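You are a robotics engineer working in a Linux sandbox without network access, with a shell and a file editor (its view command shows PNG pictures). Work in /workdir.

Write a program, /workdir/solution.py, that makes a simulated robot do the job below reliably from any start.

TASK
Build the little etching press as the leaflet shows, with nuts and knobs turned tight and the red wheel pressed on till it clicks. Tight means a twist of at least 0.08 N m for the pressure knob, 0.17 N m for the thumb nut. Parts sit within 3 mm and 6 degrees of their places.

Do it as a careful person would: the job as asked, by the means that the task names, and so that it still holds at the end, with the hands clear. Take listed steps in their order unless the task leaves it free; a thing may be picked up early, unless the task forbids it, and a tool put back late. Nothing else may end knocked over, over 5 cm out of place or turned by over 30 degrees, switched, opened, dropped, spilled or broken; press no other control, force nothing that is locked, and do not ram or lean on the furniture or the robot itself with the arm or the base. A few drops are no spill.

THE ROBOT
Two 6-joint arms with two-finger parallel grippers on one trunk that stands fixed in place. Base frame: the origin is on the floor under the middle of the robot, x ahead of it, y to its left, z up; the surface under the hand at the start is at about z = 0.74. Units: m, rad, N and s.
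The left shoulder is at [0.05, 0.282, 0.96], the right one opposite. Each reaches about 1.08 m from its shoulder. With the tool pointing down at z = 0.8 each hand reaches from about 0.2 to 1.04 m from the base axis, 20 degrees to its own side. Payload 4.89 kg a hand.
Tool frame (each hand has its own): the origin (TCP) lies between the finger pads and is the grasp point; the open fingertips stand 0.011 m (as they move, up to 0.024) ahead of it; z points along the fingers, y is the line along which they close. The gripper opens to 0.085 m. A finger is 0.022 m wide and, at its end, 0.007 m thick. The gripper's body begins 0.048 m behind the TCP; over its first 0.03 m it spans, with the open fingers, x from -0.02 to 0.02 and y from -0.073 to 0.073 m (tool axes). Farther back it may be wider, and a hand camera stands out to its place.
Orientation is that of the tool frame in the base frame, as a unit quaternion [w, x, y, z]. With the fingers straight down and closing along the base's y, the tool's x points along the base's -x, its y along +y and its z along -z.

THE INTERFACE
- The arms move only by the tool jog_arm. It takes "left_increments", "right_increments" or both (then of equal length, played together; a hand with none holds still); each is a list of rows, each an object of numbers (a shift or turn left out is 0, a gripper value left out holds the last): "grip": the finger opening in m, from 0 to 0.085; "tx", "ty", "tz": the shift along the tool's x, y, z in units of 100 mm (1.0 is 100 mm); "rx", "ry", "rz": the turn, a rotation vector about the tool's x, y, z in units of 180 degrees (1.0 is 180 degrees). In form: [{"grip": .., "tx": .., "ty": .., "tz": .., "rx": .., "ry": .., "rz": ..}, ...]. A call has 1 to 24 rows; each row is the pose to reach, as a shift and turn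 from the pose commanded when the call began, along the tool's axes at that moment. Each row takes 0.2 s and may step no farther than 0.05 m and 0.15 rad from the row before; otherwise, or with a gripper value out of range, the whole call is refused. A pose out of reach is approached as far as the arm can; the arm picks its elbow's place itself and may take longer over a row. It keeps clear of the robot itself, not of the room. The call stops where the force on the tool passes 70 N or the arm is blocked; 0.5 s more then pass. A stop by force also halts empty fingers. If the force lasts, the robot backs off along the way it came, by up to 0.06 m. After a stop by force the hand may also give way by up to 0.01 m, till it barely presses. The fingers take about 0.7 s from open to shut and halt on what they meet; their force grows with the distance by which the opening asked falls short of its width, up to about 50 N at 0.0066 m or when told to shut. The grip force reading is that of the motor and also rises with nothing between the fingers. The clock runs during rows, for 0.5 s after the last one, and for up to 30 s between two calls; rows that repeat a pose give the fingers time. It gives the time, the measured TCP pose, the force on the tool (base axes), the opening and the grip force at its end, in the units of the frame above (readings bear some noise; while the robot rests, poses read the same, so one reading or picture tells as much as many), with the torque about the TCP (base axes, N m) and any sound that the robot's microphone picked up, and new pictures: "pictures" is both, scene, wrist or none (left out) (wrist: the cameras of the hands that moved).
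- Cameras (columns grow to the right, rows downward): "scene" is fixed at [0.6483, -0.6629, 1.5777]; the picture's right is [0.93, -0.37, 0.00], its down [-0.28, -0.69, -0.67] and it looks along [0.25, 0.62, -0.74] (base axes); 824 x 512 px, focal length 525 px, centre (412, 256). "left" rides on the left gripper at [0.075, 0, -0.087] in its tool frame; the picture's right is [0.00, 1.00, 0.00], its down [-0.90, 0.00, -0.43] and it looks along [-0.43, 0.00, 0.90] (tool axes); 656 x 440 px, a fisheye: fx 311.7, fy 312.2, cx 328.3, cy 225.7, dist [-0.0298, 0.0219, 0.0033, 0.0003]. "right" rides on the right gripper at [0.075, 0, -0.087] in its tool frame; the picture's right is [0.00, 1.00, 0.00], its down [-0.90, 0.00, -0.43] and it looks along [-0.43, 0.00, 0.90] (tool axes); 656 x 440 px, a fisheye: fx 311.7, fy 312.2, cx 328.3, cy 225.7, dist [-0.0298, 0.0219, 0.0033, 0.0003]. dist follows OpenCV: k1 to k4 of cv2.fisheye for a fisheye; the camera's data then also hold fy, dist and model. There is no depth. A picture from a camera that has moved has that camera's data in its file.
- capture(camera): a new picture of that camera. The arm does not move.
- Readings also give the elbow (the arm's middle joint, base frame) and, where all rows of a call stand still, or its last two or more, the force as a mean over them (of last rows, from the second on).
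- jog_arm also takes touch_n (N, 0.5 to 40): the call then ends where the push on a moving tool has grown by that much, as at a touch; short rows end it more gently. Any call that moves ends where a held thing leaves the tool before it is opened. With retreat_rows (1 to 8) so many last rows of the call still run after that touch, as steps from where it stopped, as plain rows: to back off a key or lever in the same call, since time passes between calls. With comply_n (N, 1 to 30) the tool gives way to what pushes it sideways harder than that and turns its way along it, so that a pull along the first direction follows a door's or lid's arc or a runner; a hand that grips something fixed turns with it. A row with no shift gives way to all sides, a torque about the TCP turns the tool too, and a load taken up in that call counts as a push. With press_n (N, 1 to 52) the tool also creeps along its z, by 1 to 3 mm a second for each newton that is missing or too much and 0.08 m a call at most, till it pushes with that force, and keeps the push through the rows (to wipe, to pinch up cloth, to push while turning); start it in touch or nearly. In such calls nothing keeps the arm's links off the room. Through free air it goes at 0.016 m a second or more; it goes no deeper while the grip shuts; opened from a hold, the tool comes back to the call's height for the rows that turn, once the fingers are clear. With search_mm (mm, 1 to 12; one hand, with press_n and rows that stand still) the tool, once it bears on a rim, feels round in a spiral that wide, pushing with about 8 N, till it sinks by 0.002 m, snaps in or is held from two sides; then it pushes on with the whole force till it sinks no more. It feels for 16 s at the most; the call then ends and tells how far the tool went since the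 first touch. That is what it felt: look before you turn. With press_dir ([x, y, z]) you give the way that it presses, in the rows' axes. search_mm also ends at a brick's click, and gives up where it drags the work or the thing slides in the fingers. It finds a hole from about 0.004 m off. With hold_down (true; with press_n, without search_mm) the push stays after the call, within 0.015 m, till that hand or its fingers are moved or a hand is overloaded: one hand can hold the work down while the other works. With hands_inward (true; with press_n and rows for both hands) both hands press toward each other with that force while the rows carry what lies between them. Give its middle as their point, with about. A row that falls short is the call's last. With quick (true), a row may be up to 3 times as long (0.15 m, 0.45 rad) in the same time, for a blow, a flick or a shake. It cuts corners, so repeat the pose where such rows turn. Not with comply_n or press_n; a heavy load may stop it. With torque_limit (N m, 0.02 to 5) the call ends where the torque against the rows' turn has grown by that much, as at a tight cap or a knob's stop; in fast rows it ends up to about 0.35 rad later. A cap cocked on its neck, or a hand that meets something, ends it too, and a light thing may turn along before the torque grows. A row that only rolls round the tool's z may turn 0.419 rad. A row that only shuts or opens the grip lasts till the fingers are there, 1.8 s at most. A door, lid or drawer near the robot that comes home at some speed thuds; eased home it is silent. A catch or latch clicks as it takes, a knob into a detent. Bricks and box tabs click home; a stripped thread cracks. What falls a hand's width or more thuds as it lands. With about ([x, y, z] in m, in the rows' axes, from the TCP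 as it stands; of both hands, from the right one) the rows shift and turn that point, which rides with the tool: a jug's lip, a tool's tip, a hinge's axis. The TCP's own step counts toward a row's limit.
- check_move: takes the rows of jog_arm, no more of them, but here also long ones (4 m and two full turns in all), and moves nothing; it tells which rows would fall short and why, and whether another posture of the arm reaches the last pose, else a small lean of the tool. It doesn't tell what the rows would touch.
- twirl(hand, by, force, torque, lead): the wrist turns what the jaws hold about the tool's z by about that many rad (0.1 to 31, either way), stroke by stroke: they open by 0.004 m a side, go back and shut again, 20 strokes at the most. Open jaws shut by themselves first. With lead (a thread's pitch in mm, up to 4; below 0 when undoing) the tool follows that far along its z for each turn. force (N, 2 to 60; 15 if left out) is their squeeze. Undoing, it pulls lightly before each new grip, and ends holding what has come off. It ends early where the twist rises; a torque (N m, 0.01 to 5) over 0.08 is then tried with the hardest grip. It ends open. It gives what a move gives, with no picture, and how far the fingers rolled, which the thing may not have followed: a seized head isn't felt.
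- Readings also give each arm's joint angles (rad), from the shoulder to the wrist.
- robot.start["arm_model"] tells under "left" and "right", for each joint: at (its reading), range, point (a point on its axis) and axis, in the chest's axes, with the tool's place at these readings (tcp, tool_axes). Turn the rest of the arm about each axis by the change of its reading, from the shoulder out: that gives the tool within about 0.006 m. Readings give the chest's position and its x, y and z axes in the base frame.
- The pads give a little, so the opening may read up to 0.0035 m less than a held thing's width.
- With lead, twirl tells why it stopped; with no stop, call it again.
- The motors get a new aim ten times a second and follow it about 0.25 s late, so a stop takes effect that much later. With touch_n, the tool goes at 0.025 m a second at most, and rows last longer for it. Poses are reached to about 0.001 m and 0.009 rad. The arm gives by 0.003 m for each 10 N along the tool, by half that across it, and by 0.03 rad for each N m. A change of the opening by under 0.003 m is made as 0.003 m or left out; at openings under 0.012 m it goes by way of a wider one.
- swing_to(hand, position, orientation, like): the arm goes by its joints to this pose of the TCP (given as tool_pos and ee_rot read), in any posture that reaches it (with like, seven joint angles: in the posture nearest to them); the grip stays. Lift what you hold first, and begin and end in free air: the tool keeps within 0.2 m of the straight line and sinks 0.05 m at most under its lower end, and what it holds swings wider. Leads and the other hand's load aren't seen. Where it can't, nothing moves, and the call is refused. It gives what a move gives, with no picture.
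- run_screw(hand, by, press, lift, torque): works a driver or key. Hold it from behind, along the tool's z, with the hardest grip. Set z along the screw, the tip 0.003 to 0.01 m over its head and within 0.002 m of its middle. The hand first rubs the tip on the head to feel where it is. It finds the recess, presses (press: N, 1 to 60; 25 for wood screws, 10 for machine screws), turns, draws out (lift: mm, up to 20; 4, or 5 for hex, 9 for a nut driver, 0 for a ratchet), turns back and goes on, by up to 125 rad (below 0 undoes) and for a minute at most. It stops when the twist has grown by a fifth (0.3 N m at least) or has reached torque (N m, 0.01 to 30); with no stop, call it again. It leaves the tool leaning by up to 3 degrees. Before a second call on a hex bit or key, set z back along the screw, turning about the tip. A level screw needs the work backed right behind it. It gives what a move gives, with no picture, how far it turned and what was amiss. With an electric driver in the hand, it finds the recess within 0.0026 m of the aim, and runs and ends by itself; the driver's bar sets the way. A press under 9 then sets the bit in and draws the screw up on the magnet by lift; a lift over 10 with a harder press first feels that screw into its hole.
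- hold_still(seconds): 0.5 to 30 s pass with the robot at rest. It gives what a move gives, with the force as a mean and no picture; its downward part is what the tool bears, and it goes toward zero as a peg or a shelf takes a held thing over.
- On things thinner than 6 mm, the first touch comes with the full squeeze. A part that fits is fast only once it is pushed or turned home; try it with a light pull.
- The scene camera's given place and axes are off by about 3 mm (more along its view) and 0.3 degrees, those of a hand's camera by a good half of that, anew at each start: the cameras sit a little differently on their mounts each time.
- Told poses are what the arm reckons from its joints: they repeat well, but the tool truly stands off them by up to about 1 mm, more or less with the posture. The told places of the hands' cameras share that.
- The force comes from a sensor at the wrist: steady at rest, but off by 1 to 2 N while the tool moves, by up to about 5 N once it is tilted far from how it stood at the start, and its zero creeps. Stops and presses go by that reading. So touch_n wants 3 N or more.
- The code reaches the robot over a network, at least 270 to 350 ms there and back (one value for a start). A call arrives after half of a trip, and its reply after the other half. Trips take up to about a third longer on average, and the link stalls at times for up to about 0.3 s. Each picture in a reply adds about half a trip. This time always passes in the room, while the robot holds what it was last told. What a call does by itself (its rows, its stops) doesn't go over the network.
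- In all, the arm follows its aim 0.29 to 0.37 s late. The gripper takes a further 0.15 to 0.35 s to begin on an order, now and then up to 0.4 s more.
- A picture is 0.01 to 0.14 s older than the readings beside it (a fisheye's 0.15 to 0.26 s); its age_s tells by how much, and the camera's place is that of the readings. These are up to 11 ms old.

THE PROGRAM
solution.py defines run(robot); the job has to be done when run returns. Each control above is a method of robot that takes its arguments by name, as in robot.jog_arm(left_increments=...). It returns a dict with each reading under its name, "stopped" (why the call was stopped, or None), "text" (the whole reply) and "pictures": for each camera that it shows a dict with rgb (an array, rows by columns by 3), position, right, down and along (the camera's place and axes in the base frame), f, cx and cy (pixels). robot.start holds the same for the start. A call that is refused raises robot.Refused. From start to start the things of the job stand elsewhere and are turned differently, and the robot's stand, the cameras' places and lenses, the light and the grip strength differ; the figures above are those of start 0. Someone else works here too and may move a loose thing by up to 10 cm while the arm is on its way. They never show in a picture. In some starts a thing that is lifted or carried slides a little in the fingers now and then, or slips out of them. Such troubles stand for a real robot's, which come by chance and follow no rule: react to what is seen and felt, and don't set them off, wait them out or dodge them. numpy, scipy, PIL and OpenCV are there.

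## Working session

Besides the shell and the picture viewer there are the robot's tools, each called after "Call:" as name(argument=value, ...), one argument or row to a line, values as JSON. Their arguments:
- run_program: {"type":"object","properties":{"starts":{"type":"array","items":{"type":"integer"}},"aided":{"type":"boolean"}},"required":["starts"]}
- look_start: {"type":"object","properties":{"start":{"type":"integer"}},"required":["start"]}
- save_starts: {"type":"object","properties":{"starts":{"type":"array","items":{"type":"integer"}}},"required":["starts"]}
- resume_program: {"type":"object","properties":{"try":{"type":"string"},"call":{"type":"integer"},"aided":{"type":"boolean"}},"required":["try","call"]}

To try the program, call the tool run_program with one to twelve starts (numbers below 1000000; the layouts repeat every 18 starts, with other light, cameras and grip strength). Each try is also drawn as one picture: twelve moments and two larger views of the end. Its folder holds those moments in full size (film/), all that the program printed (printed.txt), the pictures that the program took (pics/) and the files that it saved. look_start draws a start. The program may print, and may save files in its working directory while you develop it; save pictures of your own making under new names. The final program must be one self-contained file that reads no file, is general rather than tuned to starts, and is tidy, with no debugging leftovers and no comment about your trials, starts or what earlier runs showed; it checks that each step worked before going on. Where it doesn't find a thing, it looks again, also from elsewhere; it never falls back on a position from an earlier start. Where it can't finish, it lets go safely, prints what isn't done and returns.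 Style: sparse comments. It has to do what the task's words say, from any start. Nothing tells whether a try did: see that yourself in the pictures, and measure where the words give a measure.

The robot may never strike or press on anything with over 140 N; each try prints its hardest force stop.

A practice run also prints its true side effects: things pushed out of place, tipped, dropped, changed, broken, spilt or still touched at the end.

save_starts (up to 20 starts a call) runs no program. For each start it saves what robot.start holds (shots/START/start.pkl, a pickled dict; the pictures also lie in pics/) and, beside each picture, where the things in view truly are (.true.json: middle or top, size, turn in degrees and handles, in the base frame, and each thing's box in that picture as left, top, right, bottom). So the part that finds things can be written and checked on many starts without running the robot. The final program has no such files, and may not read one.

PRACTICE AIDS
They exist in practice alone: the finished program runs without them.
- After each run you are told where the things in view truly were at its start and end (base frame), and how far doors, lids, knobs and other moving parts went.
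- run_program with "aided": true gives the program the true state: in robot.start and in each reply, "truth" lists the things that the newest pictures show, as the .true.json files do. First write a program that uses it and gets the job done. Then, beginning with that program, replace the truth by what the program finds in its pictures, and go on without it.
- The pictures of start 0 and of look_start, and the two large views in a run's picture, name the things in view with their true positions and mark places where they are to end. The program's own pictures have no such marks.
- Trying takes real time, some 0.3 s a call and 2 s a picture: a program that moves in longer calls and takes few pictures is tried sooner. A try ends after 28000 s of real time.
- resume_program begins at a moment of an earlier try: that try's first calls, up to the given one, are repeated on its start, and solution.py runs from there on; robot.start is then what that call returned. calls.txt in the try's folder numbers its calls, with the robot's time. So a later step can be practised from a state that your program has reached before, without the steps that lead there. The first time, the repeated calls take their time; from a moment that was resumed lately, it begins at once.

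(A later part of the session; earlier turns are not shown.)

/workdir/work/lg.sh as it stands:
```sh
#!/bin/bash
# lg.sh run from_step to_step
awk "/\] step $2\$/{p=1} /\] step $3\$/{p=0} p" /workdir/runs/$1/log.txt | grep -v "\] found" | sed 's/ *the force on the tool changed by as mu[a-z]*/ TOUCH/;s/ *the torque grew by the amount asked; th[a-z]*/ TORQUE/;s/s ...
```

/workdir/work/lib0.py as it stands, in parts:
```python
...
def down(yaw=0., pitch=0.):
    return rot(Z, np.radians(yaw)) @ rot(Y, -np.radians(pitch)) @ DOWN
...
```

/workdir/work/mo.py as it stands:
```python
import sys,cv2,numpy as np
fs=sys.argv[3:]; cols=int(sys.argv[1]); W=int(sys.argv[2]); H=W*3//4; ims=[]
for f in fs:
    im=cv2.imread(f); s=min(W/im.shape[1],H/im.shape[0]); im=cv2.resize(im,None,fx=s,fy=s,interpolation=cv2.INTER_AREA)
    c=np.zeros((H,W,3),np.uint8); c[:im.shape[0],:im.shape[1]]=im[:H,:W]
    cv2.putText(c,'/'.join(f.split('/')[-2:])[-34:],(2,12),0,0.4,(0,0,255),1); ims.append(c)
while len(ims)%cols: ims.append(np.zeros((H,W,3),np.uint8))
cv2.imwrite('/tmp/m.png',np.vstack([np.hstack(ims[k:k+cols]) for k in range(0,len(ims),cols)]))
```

View /tmp/m.png

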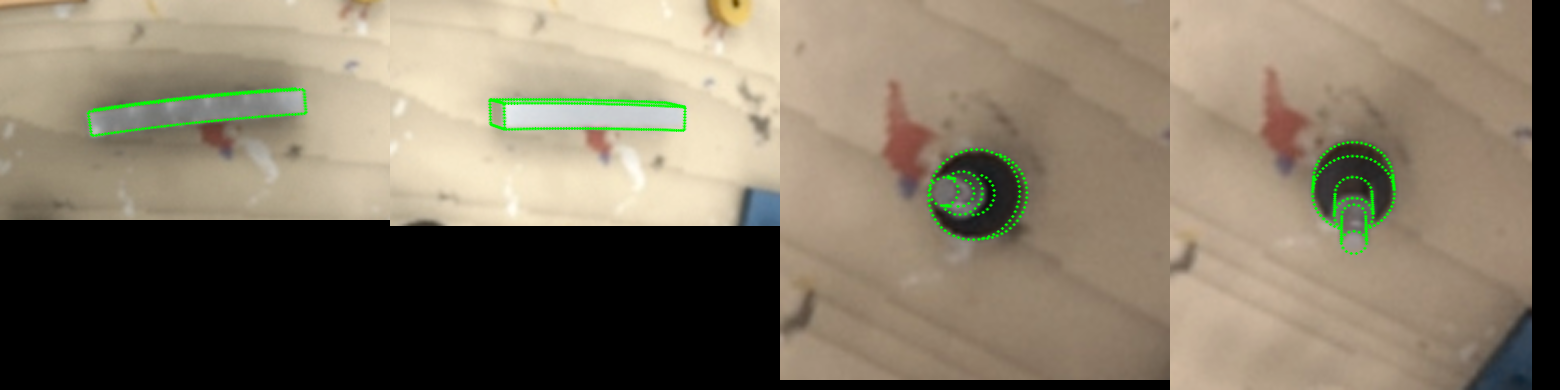

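```bash
cd /workdir/runs/030_start46; python3 ../../work/mo.py 5 310 o_165* o_170* o_175* o_177* o_183* o_188* o_209* o_215* o_282* o_298* ; ../../work/lg.sh 030_start46 15 17 | grep -E "stroke|lowered|let go|inspect" | cut -c1-100 | awk '{printf "%s | ", $3" "$4" "$5" "$6" "$7" "$8}' | cut -c1-1500
```

```text
lowered TOUCH [ 0.33 0.23 -0.26] | inspect 0.64 [ 0. 0. -0.12] | stroke plan left 22.00 [ 0. | stroke 5.43 26.50 [-1.4 1.6 2.8] | stroke 5.09 26.80 [0.4 3.6 1.9] | stroke 4.76 26.80 [-1.6 1.7 2.3] | stroke 4.43 26.50 [-1.9 2.8 2.6] | stroke 4.09 26.80 [2.6 2.5 4.2] | stroke 3.76 26.80 [-3. 2.1 1.3] | stroke 3.43 26.50 [-1.8 3.9 2.1] | stroke 3.09 26.80 [-1.3 1.3 5. | stroke 2.76 26.80 [-2.2 2.7 2.5] | stroke 2.43 26.80 [-4. 4.1 2.7] | stroke 2.09 26.80 [-4.2 3.9 2.6] | stroke 1.76 26.50 [-1.1 3.5 2. | stroke 1.43 26.80 [-2.7 4.6 2.1] | stroke 1.10 26.80 [-1.1 3.5 1.9] | stroke 0.76 26.50 [-1.5 4. 3.1] | stroke 0.43 26.80 [-2.7 3.6 2.6] | stroke 0.10 26.80 [-3.9 4. 1.8] | stroke -0.18 26.50 [0.3 2.7 2.6] | let go 0.43 [0.9 1.5 1.7] | inspect 0.58 [ 0. 0. -0.4] | lowered TOUCH [-0.19 -0.17 -0.3 ] | inspect 0.55 [ 0. 0. -0.59] | stroke plan left 0.00 [ 0. | stroke 4.93 26.80 [-1.8 -0.6 1.6] | stroke 4.09 26.50 [-1.8 -1.7 1.7] | stroke 3.26 26.80 [-1.9 -0.5 0.6] | stroke 2.43 26.80 [-2.7 -0.1 1.3] | stroke 1.60 26.50 [-2.2 -1. 1.6] | stroke 0.76 26.80 [-3.2 0.6 1. | stroke -0.07 26.80 [-1.4 -0.6 1.5] | stroke -0.18 26.50 [-0.5 0.7 1.5] | let go 0.66 [0.9 0.3 0.4] | inspect 0.51 [ 0. 0. -0.43] | 
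```

View /tmp/m.png

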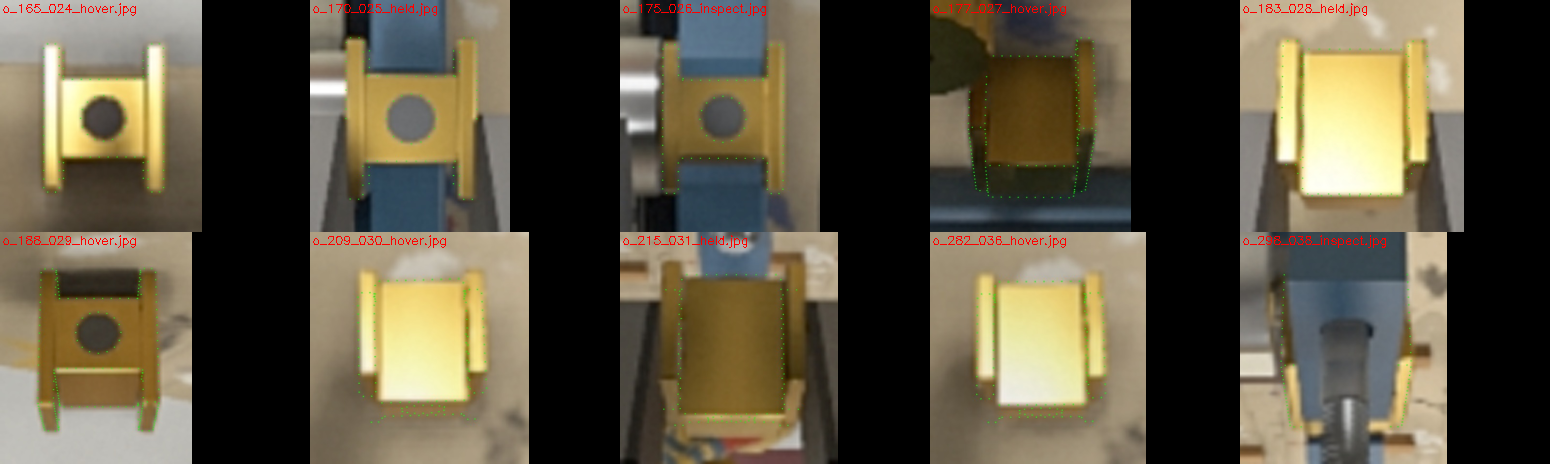

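```bash
cd /workdir/work
./lg.sh 030_start49 4 6 | cut -c1-125; echo; ./lg.sh 030_start48 3 6 | cut -c1-125;  grep -B4 -A3 -E "met something|did not take" ../runs/030_start1050/log.txt | cut -c1-125
```

```text
[88 294s] step 4
[88 294s] plan grey felt 3.28 left [8, 8] [  0.   -72.59  23.42] [68, 66]
[89 299s] hover grey felt 0.65 [-0.35 -0.32  0.  ] 0.14
[92 305s] closed 51.90 52.00 [0.07 0.04 0.47] [-0.7  0.9  0.5]
[94 312s] held 0.78 0.78 [ 0.14 -0.05  0.02] [ 0.01  0.13 -0.15]
[94 312s] press 0.63 [0.1  0.04 0.46] [-0.06  0.06 -0.05] [-0.4  -0.52  0.  ]
[96 317s] lowered None [-0.24  0.22 -1.  ] [-1.2  1.   6. ] [-0.07  0.07  0.02]
[99 321s] press 0.56 [-0.15 -0.08  0.09] [-0.11  0.03 -0.01] [-0.42 -0.56  0.  ]
[99 321s] inspect 0.73 [-0.55  0.08  0.  ] 0.02
[99 321s] step 5
[99 321s] plan cream felt 3.27 left [8, 8] [  0.   -72.59  23.42] [68, 66]
[100 325s] hover cream felt 0.84 [ 0.09 -0.59  0.  ] 0.00
[103 331s] closed 51.90 52.00 [ 0.71 -0.19 -0.3 ] [0.6 1.4 0.5]
cream felt: the left arm was the held thing left the tool
[104 332s] trouble
[124 386s] stock 13 13 ['cream felt', 'top roller']
[124 386s] step 5
[124 386s] plan cream felt 3.94 left [8, 8] [  0.   -72.76  24.6 ] [68, 66]
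[126 422s] hover cream felt 0.69 [0.33 0.58 0.  ] 0.19
[129 428s] closed 51.90 52.00 [0.32 0.53 0.53] [ 0.8 -0.5  0.7]
[132 441s] held 0.73 0.73 [-0.41  0.02  0.33] [-0.05 -0.12 -0.31]
[132 441s] press 0.48 [-0.02 -0.17  0.64] [ 0.08 -0.05 -0.01] [-0.49 -0.64  0.  ]
[134 446s] lowered None [-0.15 -0.09 -1.57] [-0.2  0.5  4.5] [-0.16  0.14  0.  ]
[137 450s] press 0.48 [-0.05  0.02 -0.01] [ 0.07 -0.03  0.06] [-0.45 -0.63  0.  ]
[137 450s] inspect 0.44 [-1.52  3.25  0.  ] 0.61
[140 457s] closed 51.90 52.00 [ 0.32 -0.04  0.09] [0.  1.  0.8]
[143 460s] lowered None [ 0.17  0.45 -0.2 ] [-1.1  1.   6.8] [-0.09  0.02  0.01]
[146 464s] press 0.54 [ 0.26 -0.36  0.18] [ 0.17 -0.07 -0.04] [-0.46 -0.59  0.  ]
[146 464s] inspect 0.83 [ 0.04 -0.45  0.  ] 0.24

[63 222s] step 3
[63 222s] plan press bed 2.81 left [15, 15] [ 0.   68.36 20.56] [72, 70]
[65 235s] hover press bed 0.76 [ 0.22 -0.97  0.  ] 0.10
[68 241s] closed 56.00 56.00 [ 0.15 -0.31 -0.65] [-0.7  0.4  0.5]
[70 248s] held 0.53 0.53 [-0.19 -0.01  0.31] [ 0.16 -0.17  0.41]
[70 248s] press 0.53 [ 0.5  -0.64 -0.5 ] [-0.09  0.02 -0.06] [ 1.13 -0.22  0.  ]
[72 255s] lowered TOUCH [-0.16  0.37 -0.6 ] [0.2 0.1 0.6] [ 0.16  0.04 -0.01]
[73 260s] wagged [ 0.3 -0.9  1.2] [ 1.8  -0.28  0.28] [0.9 0.1 2.1] [-0.33  0.16  0.07]
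[76 264s] press 0.53 [ 0.48 -0.12 -0.57] [-0.05  0.13 -0.15] [ 1.3  -0.57  0.  ]
[76 264s] inspect 0.53 [-0.19  0.68  0.  ] 0.17
[77 264s] perched 0.85 0.57 0.52
[77 264s] step 4
[77 264s] plan grey felt 3.28 left [8, 8] [ 0.   72.59 23.42] [68, 66]
[78 269s] hover grey felt 0.56 [ 0.29 -0.13  0.  ] 0.05
[81 274s] closed 51.90 52.00 [-0.59 -0.54  0.45] [ 0.  -0.3  1.4]
[83 281s] held 0.62 0.62 [-0.89 -0.04  0.44] [-0.03  2.58 -0.21]
[83 281s] press 0.48 [ 0.43 -0.04 -0.49] [-0.05  0.03  0.  ] [ 1.45 -0.63  0.  ]
[85 287s] lowered None [ 0.02 -0.35 -0.05] [-1.3  0.8  7.2] [-0.01  0.06  0.  ]
[88 291s] press 0.50 [ 0.16 -0.17 -1.24] [-0.08  0.04 -0.12] [ 1.59 -0.7   0.  ]
[88 291s] inspect 0.74 [-0.35  0.14  0.  ] 0.20
[88 291s] step 5
[88 291s] plan cream felt 3.18 right [8, 8] [ 0.   72.59 23.42] [68, 66]
[91 307s] hover cream felt 0.35 [-0.03 -0.07  0.  ] 0.34
[94 312s] closed 42.00 52.00 [0.35 0.4  0.06] [-0.3  0.   1. ]
cream felt: the fingers did not take it as they should
[96 316s] trouble
[117 378s] press 0.49 [ 0.15  0.17 -0.43] [-0.06  0.43  0.08] [ 1.64 -0.8   0.  ]
[117 378s] in seat 0.39 False [-1.9   0.17 62.57]
[117 378s] stock 12 13 ['cream felt', 'top roller']
[137 463s] press 0.48 [-0.96  0.77  0.99] [0.05 0.22 0.14] [ 1.5  -0.76  0.  ]
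[137 463s] in seat 0.39 False [-3.94 -0.91 63.99]
[137 463s] stock 12 13 ['cream felt', 'top roller']
[157 549s] press 0.50 [-0.66  0.7  -0.04] [0.02 0.39 0.16] [ 1.02 -0.43  0.  ]
[157 549s] in seat 0.37 False [-3.56  0.53 62.96]
[157 549s] stock 12 13 ['cream felt', 'top roller']
[157 549s] step 5
cream felt: it is not to be seen
[157 549s] trouble
[177 638s] stock 13 13 ['cream felt', 'top roller']
[177 638s] step 5
[177 638s] plan cream felt 3.81 right [8, 8] [  0.   -78.39  22.03] [68, 66]
[178 667s] hover cream felt 0.64 [-0.61  0.49  0.  ] 0.06
[181 673s] closed 51.90 52.00 [ 0.28 -0.37 -0.38] [-0.1  0.   1.2]
[183 680s] held 0.63 0.63 [-1.23  0.01  0.53] [-0.05  0.48 -0.29]
[183 680s] press 0.41 [ 0.64 -0.04  0.02] [-0.04  0.08 -0.33] [ 0.58 -0.14  0.  ]
[185 686s] lowered None [ 0.7   0.13 -0.5 ] [-0.7 -0.3  6.6] [ 0.01 -0.05  0.01]
[188 690s] press 0.48 [ 0.41 -0.19 -0.26] [-0.06  0.1  -0.19] [ 0.75 -0.19  0.  ]
[188 690s] inspect 0.75 [ 0.71 -0.72  0.  ] 0.06
[78 270s] wagged [ 0.39 -0.94  1.88] [ 1.8  -0.08  0.46] [0.5 0.4 4.4] [-0.38 -0.06  0.08]
[81 274s] press 0.56 [ 0.21 -0.05  1.65] [-0.09 -0.02  0.02] [0.46 0.25 0.  ]
[81 274s] inspect 0.55 [ 1.01 -1.77  0.  ] 0.11
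[82 274s] perched 0.44 0.31 0.28
press bed: the fingers met something on their way to it
[86 281s] trouble
[106 339s] found top roller 0.35 0.37 [  69.53 -240.57    4.  ] 0.00
[106 339s] stock 15 15 ['top roller']
--
[181 561s] step 9
[181 561s] plan bridge bar 1.98 left [8, 8] [ 0.   17.25 29.52] [34, 25]
[182 569s] hover bridge bar 0.66 [ 0.15 -1.01  0.  ] 0.09
[185 574s] closed 0.00 18.00 [-0.7  -0.15  0.36] [0.3 0.7 0.6]
bridge bar: the fingers did not take it as they should
[187 578s] trouble
[208 640s] found bridge bar 0.45 0.64 [-117.44 -213.04   -6.35] 0.00
[208 640s] stock 9 9 ['bridge bar']
```

```bash
cd /workdir; ls; ls src work runs | head -150; wc -l src/*
```

```text
pics
runs
shots
solution.py
src
start0
work
runs:
002_start0
003_start0
004_start0
005_start0
006_start0
007_start0
008_start0
009_start0
010_start0
011_start0
012_start0
013_start0
014_start0
015_start0
016_start0
017_start1
017_start10
017_start11
017_start13
017_start2
017_start3
017_start4
017_start5
017_start6
017_start7
017_start8
017_start9
018_start21
018_start22
018_start23
018_start25
018_start26
018_start27
018_start28
018_start30
018_start31
018_start32
018_start34
018_start35
019_start0
019_start21
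019_start23
019_start25
020_start0
020_start21
021_start1
021_start10
021_start11
021_start13
021_start2
021_start30
021_start4
021_start5
021_start6
021_start7
021_start8
021_start9
022_start4
023_start4
023_start5
023_start7
024_start36
024_start37
024_start38
024_start39
024_start40
024_start41
024_start42
024_start43
024_start44
024_start45
029_start1007
029_start1036
029_start1048
029_start1052
029_start1056
029_start1075
029_start47
029_start50
029_start51
029_start52
030_start1050
030_start1051
030_start1071
030_start36
030_start46
030_start48
030_start49
030_start53
030_start55
030_start57

src:
a_geom.py
b_view.py
c_parts.py
d_arm.py
e_plan.py
f_find.py
g_bench.py
h_hand.py
i_screw.py
j_build.py

work:
_all.py
build.py
cache
cam.py
dev.py
devtools.py
ed.py
kin.py
lg.sh
lib0.py
m.png
m0.png
m1.png
m2.png
mkseed.py
mo.py
mont.py
seed.pkl
src_ctx3
src_ctx5a
src_ctx6a
t_alt.py
t_arm.py
t_cal.py
t_cast.py
t_col.py
t_d2.py
t_d3.py
t_d4.py
t_dbg.py
t_dims.py
t_f.py
t_g.py
t_h.py
t_hit.py
t_knob.py
t_m.py
t_nut.py
t_p2.py
t_pl.py
t_plan.py
t_press.py
t_rol.py
t_roll.py
  213 src/a_geom.py
  146 src/b_view.py
  149 src/c_parts.py
  139 src/d_arm.py
  200 src/e_plan.py
  270 src/f_find.py
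  146 src/g_bench.py
  150 src/h_hand.py
  125 src/i_screw.py
  279 src/j_build.py
 1817 total
```

```bash
cd /workdir; cat src/a_geom.py src/b_view.py
```

```text
"""Builds the little etching press with two arms, guided by the hand cameras."""
import collections
import functools
import itertools

import cv2
import numpy as np
from scipy.spatial.transform import Rotation

MM = 0.001
X, Y, Z = np.eye(3)


# ---------------------------------------------------------------- geometry

def unit(v):
    v = np.asarray(v, float)
    return v / (np.linalg.norm(v, axis=-1, keepdims=True) + 1e-12)


def dot(a, b):
    return (a * b).sum(-1)


def spin(vector):
    return cv2.Rodrigues(np.asarray(vector, float))[0]


def turn(axis, degrees):
    return spin(unit(axis) * np.radians(degrees))


def rotvec(R):
    return Rotation.from_matrix(R).as_rotvec()


def pose(p=(0, 0, 0), R=np.eye(3)):
    T = np.eye(4)
    T[:3, :3], T[:3, 3] = R, p
    return T


def inverse(T):
    return pose(-T[:3, :3].T @ T[:3, 3], T[:3, :3].T)


def apply(T, points):
    return np.asarray(points) @ T[:3, :3].T + T[:3, 3]


def shifted(T, by):
    return pose(T[:3, 3] + by, T[:3, :3])


def turned(T, R, about=None):
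    about = T[:3, 3] if about is None else about
    return pose(about + R @ (T[:3, 3] - about), R @ T[:3, :3])


def angle(a, b):
    return np.degrees(np.arccos(np.clip(unit(a) @ unit(b), -1, 1)))


def align(a, b):
    """The smallest rotation that takes direction a to b."""
    axis = np.cross(a, b)
    return turn(axis if np.linalg.norm(axis) > 1e-9 else np.cross(a, [0.6, 0.48, 0.64]), angle(a, b))


def gap(A, B):
    return np.linalg.norm(A[:3, 3] - B[:3, 3]), np.linalg.norm(rotvec(A[:3, :3].T @ B[:3, :3]))


def between(A, B, share):
    R = A[:3, :3] @ spin(rotvec(A[:3, :3].T @ B[:3, :3]) * share)
    return pose(A[:3, 3] + (B[:3, 3] - A[:3, 3]) * share, R)


def span(limits):
    return (-limits, limits) if np.isscalar(limits) else limits


def box(x, y, z, look):
    """A box between limits in mm; one number stands for plus and minus."""
    ends = np.array([span(x), span(y), span(z)], float) * MM
    return False, np.eye(3), ends.mean(1), (ends[:, 1] - ends[:, 0]) / 2, look


def rod(axis, limits, radius, look, at=(0, 0, 0)):
    """A cylinder along an axis, in mm."""
    low, high = span(limits)
    centre = (np.array(at, float) + axis * (low + high) / 2) * MM
    return True, align(Z, axis), centre, np.array([radius, radius, (high - low) / 2]) * MM, look


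class Shape:
    """A set of boxes and cylinders."""

    def __init__(self, solids):
        self.solids = list(solids)
        self.round, self.R, self.c, self.half, self.look = (np.array(a) for a in zip(*self.solids))

    def at(self, T):
        return Shape(zip(self.round, T[:3, :3] @ self.R, apply(T, self.c), self.half, self.look))

    def __add__(self, other):
        return Shape(self.solids + other.solids)

    def near(self, point, reach):
        keep = np.linalg.norm(self.c - point, axis=1) - np.linalg.norm(self.half, axis=1) < reach
        keep[0] = True
        return Shape(itertools.compress(self.solids, keep))

    def distance(self, points):
        """Signed distance of each point to the nearest solid."""
        q = (points[None] - self.c[:, None]) @ self.R
        d = np.abs(q) - self.half[:, None]
        d[self.round, :, 0] = np.hypot(q[self.round, :, 0], q[self.round, :, 1]) - self.half[self.round, :1]
        d[self.round, :, 1] = -1
        return (np.linalg.norm(np.maximum(d, 0), axis=2) + np.minimum(d.max(2), 0)).min(0)

    def cast(self, eye, rays):
        """Distance, solid and surface normal where each ray first hits."""
        o, d, h = (eye - self.c)[:, None] @ self.R, rays[None] @ self.R + 1e-12, self.half[:, None]
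        middle, spread = -o / d, h / np.abs(d)
        r = self.round
        a = d[r, :, 0] ** 2 + d[r, :, 1] ** 2
        b = (o[r, :, 0] * d[r, :, 0] + o[r, :, 1] * d[r, :, 1]) / a
        square = b * b - (o[r, :, 0] ** 2 + o[r, :, 1] ** 2 - h[r, :, 0] ** 2) / a
        middle[r, :, :2] = -b[..., None]
        spread[r, :, :2] = (np.sign(square) * np.sqrt(np.abs(square)))[..., None]
        enter = middle - spread
        t = enter.max(2)
        t[(t > (middle + spread).min(2)) | (t < 0)] = 9.0
        solid, ray = t.argmin(0), np.arange(len(rays))
        t, face, local = t[solid, ray], enter[solid, ray].argmax(1), d[solid, ray]
        normal = -np.eye(3)[face] * np.sign(local)
        wall = r[solid] & (face < 2)
        normal[wall] = unit((o[solid, 0] + local * t[:, None])[wall] * [1, 1, 0])
        return t, solid, (self.R[solid] @ normal[..., None])[..., 0]

    def edges(self, eye, step):
        """Points and tangents along all edges and outlines, hidden ones included."""
        points, tangents = [], []
        for is_round, R, c, h, _ in self.solids:
            h, lines = h + 0.02 * MM, []
            if is_round:
                a = np.linspace(0, 2 * np.pi, max(12, int(2 * np.pi * h[0] / step)), endpoint=False)
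                ring = np.stack([np.cos(a), np.sin(a), 0 * a], 1)
                e = (eye - c) @ R
                for end in (-1, 1) if h[2] > 0.5 * MM else (np.sign(e[2]),):
                    points.append((ring * h[0] + Z * h[2] * end) @ R.T + c)
                    tangents.append(ring[:, [1, 0, 2]] * [-1, 1, 0] @ R.T)
                if np.hypot(*e[:2]) > h[0]:
                    for a in np.arctan2(e[1], e[0]) + np.arccos(h[0] / np.hypot(*e[:2])) * np.array([-1, 1]):
                        lines.append((np.array([np.cos(a), np.sin(a), 0]) * h[0], 2))
            else:
                lines = [(np.roll([0, a, b], k) * h, k) for k in range(3) for a in (-1, 1) for b in (-1, 1)]
            for start, k in lines:
                count = int(2 * h[k] / step + 0.3)
                if count:
                    along = ((np.arange(count) + 0.5) / count * 2 - 1) * h[k]
                    points.append(R @ start + c + along[:, None] * R[:, k])
                    tangents.append(np.tile(R[:, k], (count, 1)))
        return np.vstack(points), np.vstack(tangents)

    def showing(self, eye, points, tangents):
        """Which of these edge points the shape itself lets the eye see as edges."""
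        depth = np.linalg.norm(points - eye, axis=1)
        aside = unit(np.cross(points - eye, tangents)) * 0.25 * MM
        (t0, _, _), (t1, s1, n1), (t2, s2, n2) = (self.cast(eye, unit(points + aside * k - eye)) for k in (0, 1, -1))
        keep = (t0 > depth - 0.4 * MM) & (np.minimum(t1, t2) < 8) & (np.abs(dot(unit(points - eye), tangents)) < 0.97)
        return keep & ((np.abs(t1 - t2) > 4 * MM) | (dot(n1, n2) < 0.7) | (self.look[s1] != self.look[s2]))

    def outline(self, view, others, step):
        """The edges that show in a picture, as points and tangents."""
        eye = view.eye
        points, tangents = self.edges(eye, step)
        keep = view.inside(view.project(points))
        if keep.any():
            keep[keep] = self.showing(eye, points[keep], tangents[keep])
        depth = np.linalg.norm(points - eye, axis=1)
        aside = unit(np.cross(points - eye, tangents)) * 1.25 * MM
        for cover, wide in ((others, 0), (view.hand, 1), (view.hand, -1)):
            if cover and keep.any():
                keep[keep] = cover.cast(eye, unit(points + aside * wide - eye)[keep])[0] > depth[keep] - 1.5 * MM
        return points[keep], tangents[keep]

    def skin(self, step):
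        """Points all over the surface."""
        points = []
        for is_round, R, c, h, _ in self.solids:
            axes = [np.linspace(-1, 1, int(np.ceil(2 * s / step)) + 1) for s in h]
            p = np.stack(np.meshgrid(*axes), -1).reshape(-1, 3)
            p = p[np.abs(p).max(1) > 0.999]
            if is_round:
                p[:, :2] = unit(p[:, :2]) * np.abs(p[:, :2]).max(1, keepdims=True)
            points.append(p * h @ R.T + c)
        return np.vstack(points)


class Wire:
    """Straight edges that are always in sight."""

    def __init__(self, ends):
        self.ends = np.asarray(ends, float)

    def at(self, T):
        return Wire(apply(T, self.ends))

    def outline(self, view, others, step):
        lines = [np.linspace(a, b, int(np.linalg.norm(b - a) / step) + 2) for a, b in self.ends]
        return np.vstack(lines), np.vstack([np.tile(unit(p[-1] - p[0]), (len(p), 1)) for p in lines])


# ---------------------------------------------------------------- cameras

class View:
    """A picture with its camera's pose and lens."""

    def __init__(self, picture):
        u, _, vt = np.linalg.svd(np.array([picture["right"], picture["down"], picture["along"]], float).T)
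        self.T = pose(picture["position"], u @ vt)
        self.focal = np.array([picture["f"], picture.get("fy", picture["f"])], float)
        self.centre = np.array([picture["cx"], picture["cy"]], float)
        self.lens = np.array(picture["dist"], float) if picture.get("model") == "fisheye" else None
        self.rgb = picture["rgb"]
        self.soft = cv2.GaussianBlur(self.rgb.astype(np.uint16) * 256, (0, 0), 0.7)
        self.hand = None

    def moved(self, T):
        other = object.__new__(View)
        other.__dict__.update(self.__dict__)
        other.T = T @ self.T
        other.hand = self.hand and self.hand.at(T)
        return other

    @property
    def eye(self):
        return self.T[:3, 3]

    def bend(self, theta):
        t, k = theta * theta, self.lens
        return 1 + t * (k[0] + t * (k[1] + t * (k[2] + t * k[3])))

    def project(self, points):
        q = (points - self.eye) @ self.T[:3, :3]
        if self.lens is None:
            return q[..., :2] / np.maximum(q[..., 2:], 1e-6) * self.focal + self.centre
        r = np.hypot(q[..., :1], q[..., 1:2]) + 1e-12
        theta = np.arctan2(r, q[..., 2:])
        return q[..., :2] / r * theta * self.bend(theta) * self.focal + self.centre

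    def inside(self, uv, margin=4):
        rows, columns = self.rgb.shape[:2]
        ok = (uv > margin).all(-1) & (uv < [columns - 1 - margin, rows - 1 - margin]).all(-1)
        return ok if self.lens is None else ok & (np.linalg.norm((uv - self.centre) / self.focal, axis=-1) < 1.0)

    def colours(self, uv):
        flat = uv.reshape(-1, 2).astype(np.float32)
        padded = np.resize(flat, (len(flat) // 512 + 1, 512, 2))
        found = cv2.remap(self.soft, padded, None, cv2.INTER_LINEAR, borderMode=cv2.BORDER_REPLICATE)
        return found.reshape(-1, 3)[:len(flat)].reshape(uv.shape[:-1] + (3,)) / np.float32(256)

    def rays(self, uv):
        q = (uv - self.centre) / self.focal
        theta = r = np.linalg.norm(q, axis=-1, keepdims=True) + 1e-12
        for _ in range(6):
            theta = np.arctan(r) if self.lens is None else r / self.bend(theta)
        return np.concatenate([q / r * np.sin(theta), np.cos(theta)], -1) @ self.T[:3, :3].T

    def open_sight(self):
        """Which pixels show something other than the hand, at a quarter of the picture's size."""
        rows, columns = self.rgb.shape[:2]
        uv = np.stack(np.meshgrid(np.arange(1.5, columns, 4), np.arange(1.5, rows, 4)), -1)
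        clear = self.inside(uv)
        if self.hand:
            clear[clear] = self.hand.cast(self.eye, self.rays(uv[clear]))[0] > 8
        return cv2.erode(clear.astype(np.uint8), np.ones((3, 3), np.uint8)) > 0

    def shows(self, uv):
        cell = np.clip(uv / 4, 0, np.array(self.open_sight.shape[::-1]) - 1).astype(int)
        return self.inside(uv) & self.open_sight[cell[..., 1], cell[..., 0]]

    def across(self, points, tangents, reach):
        """Edge strength every half pixel across each edge, and the pixels that a shift of its point makes."""
        uv = self.project(points)
        along = unit(self.project(points + tangents * 1e-5) - uv)
        normal = along[:, ::-1] * [1, -1]
        line = uv[:, None] + normal[:, None] * np.arange(-reach - 1, reach + 1.1, 0.5)[:, None]
        left, mid, right = (self.colours(line + along[:, None] * k) for k in (-1.5, 0, 1.5))
        mean = (left + mid + right) / 3
        change = np.linalg.norm(mean[:, 3:-1] - mean[:, 1:-3], axis=2)
        sideways = np.linalg.norm(right - left, axis=2)[:, 2:-2] / 3
        slope = np.stack([((self.project(points + axis * 1e-5) - uv) * normal).sum(1) for axis in np.eye(3)], 1)
        return change, sideways, slope / 1e-5


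def edge_peaks(change, sideways, count=3):
    """Place in pixels and weight of the clearest edges on each profile."""
    before, mid, after = change[:, :-2], change[:, 1:-1], change[:, 2:]
    clear = np.maximum(mid - 1.5 * sideways[:, 1:-1] - 1, 0) * ((mid > before) & (mid >= after))
    place = np.arange(mid.shape[1]) - (mid.shape[1] - 1) / 2
    place = (place + (before - after) / (2 * np.minimum(before + after - 2 * mid, -1e-6))) / 2
    best = np.argsort(-clear, axis=1)[:, :count]
    clear = np.take_along_axis(clear, best, 1)
    return np.clip(np.take_along_axis(place, best, 1), -99, 99), clear / (clear + 6)


def twist(shift=(), about=(), mm=1.0, degrees=1.0):
    """Rows of the ways a thing may be off: along and about the given axes, each by its usual amount."""
    rows = [np.r_[a * MM * mm, 0, 0, 0] for a in shift] + [np.r_[0, 0, 0, a * np.radians(degrees)] for a in about]
    return np.array(rows)


def nudge(T, motion):
    return pose(T[:3, 3] + motion[:3], spin(motion[3:]) @ T[:3, :3])


def measure(views, shape, T, others, reach, step):
    """For all edge points: profiles, and pixels per unit of motion of the shape."""
    placed, found = shape.at(T), []
    for view in views:
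        points, tangents = placed.outline(view, others, step)
        if len(points):
            change, sideways, slope = view.across(points, tangents, reach)
            found.append((change, sideways, np.hstack([slope, np.cross(points - T[:3, 3], slope)])))
    return [np.vstack(a) for a in zip(*found)]


def fit(views, shape, T, freedom, others=None, reaches=(8, 3), step=2.5 * MM):
    """Moves the shape within its freedom till its edges lie on the pictures'. Gives the pose and their support."""
    total, support = np.zeros(len(freedom)), 0.0
    draws = np.random.default_rng(0).normal(size=(1500, len(freedom)))
    for reach in reaches:
        found = measure(views, shape, T, others, reach, step)
        if not found or len(found[0]) < 12:
            return T, 0.0
        change, sideways, J = found[0], found[1], found[2] @ freedom.T
        place, weight = edge_peaks(change, sideways)
        x = np.zeros(len(freedom))
        if reach > 4:
            grid = np.arange(-reach - 1, reach + 1.1, 0.5)
            field = (weight[..., None] * np.exp(-(grid - place[..., None]) ** 2 / 3)).max(1)
            scale = np.minimum(1, 0.4 * reach / (np.sqrt((J ** 2).mean(0)) + 1e-9))
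            for shrink in (1, 0.35):
                tries = np.vstack([x, x + draws * scale * shrink])
                cells = (np.rint((some @ J.T + reach + 1) * 2).astype(int) for some in np.array_split(tries, 10))
                score = np.hstack([field[np.arange(len(J)), np.clip(c, 0, len(grid) - 1)].sum(1) for c in cells])
                x = tries[(score - ((tries + total) ** 2).sum(1)).argmax()]
        for sigma in (1.6, 1.3, 1.0, 0.8, 0.7, 0.7, 0.6, 0.6):
            share = weight * np.exp(-(place - (J @ x)[:, None]) ** 2 / (2 * sigma ** 2))
            trust = share / (share.sum(1, keepdims=True) + 0.15) * weight / 2
            x = np.linalg.solve((J.T * trust.sum(1)) @ J + np.eye(len(x)), J.T @ (trust * place).sum(1) - total)
        support = float((weight * np.exp(-(place - (J @ x)[:, None]) ** 2 / 2)).max(1).mean())
        total += x
        T = nudge(T, x @ freedom)
    return T, support
```

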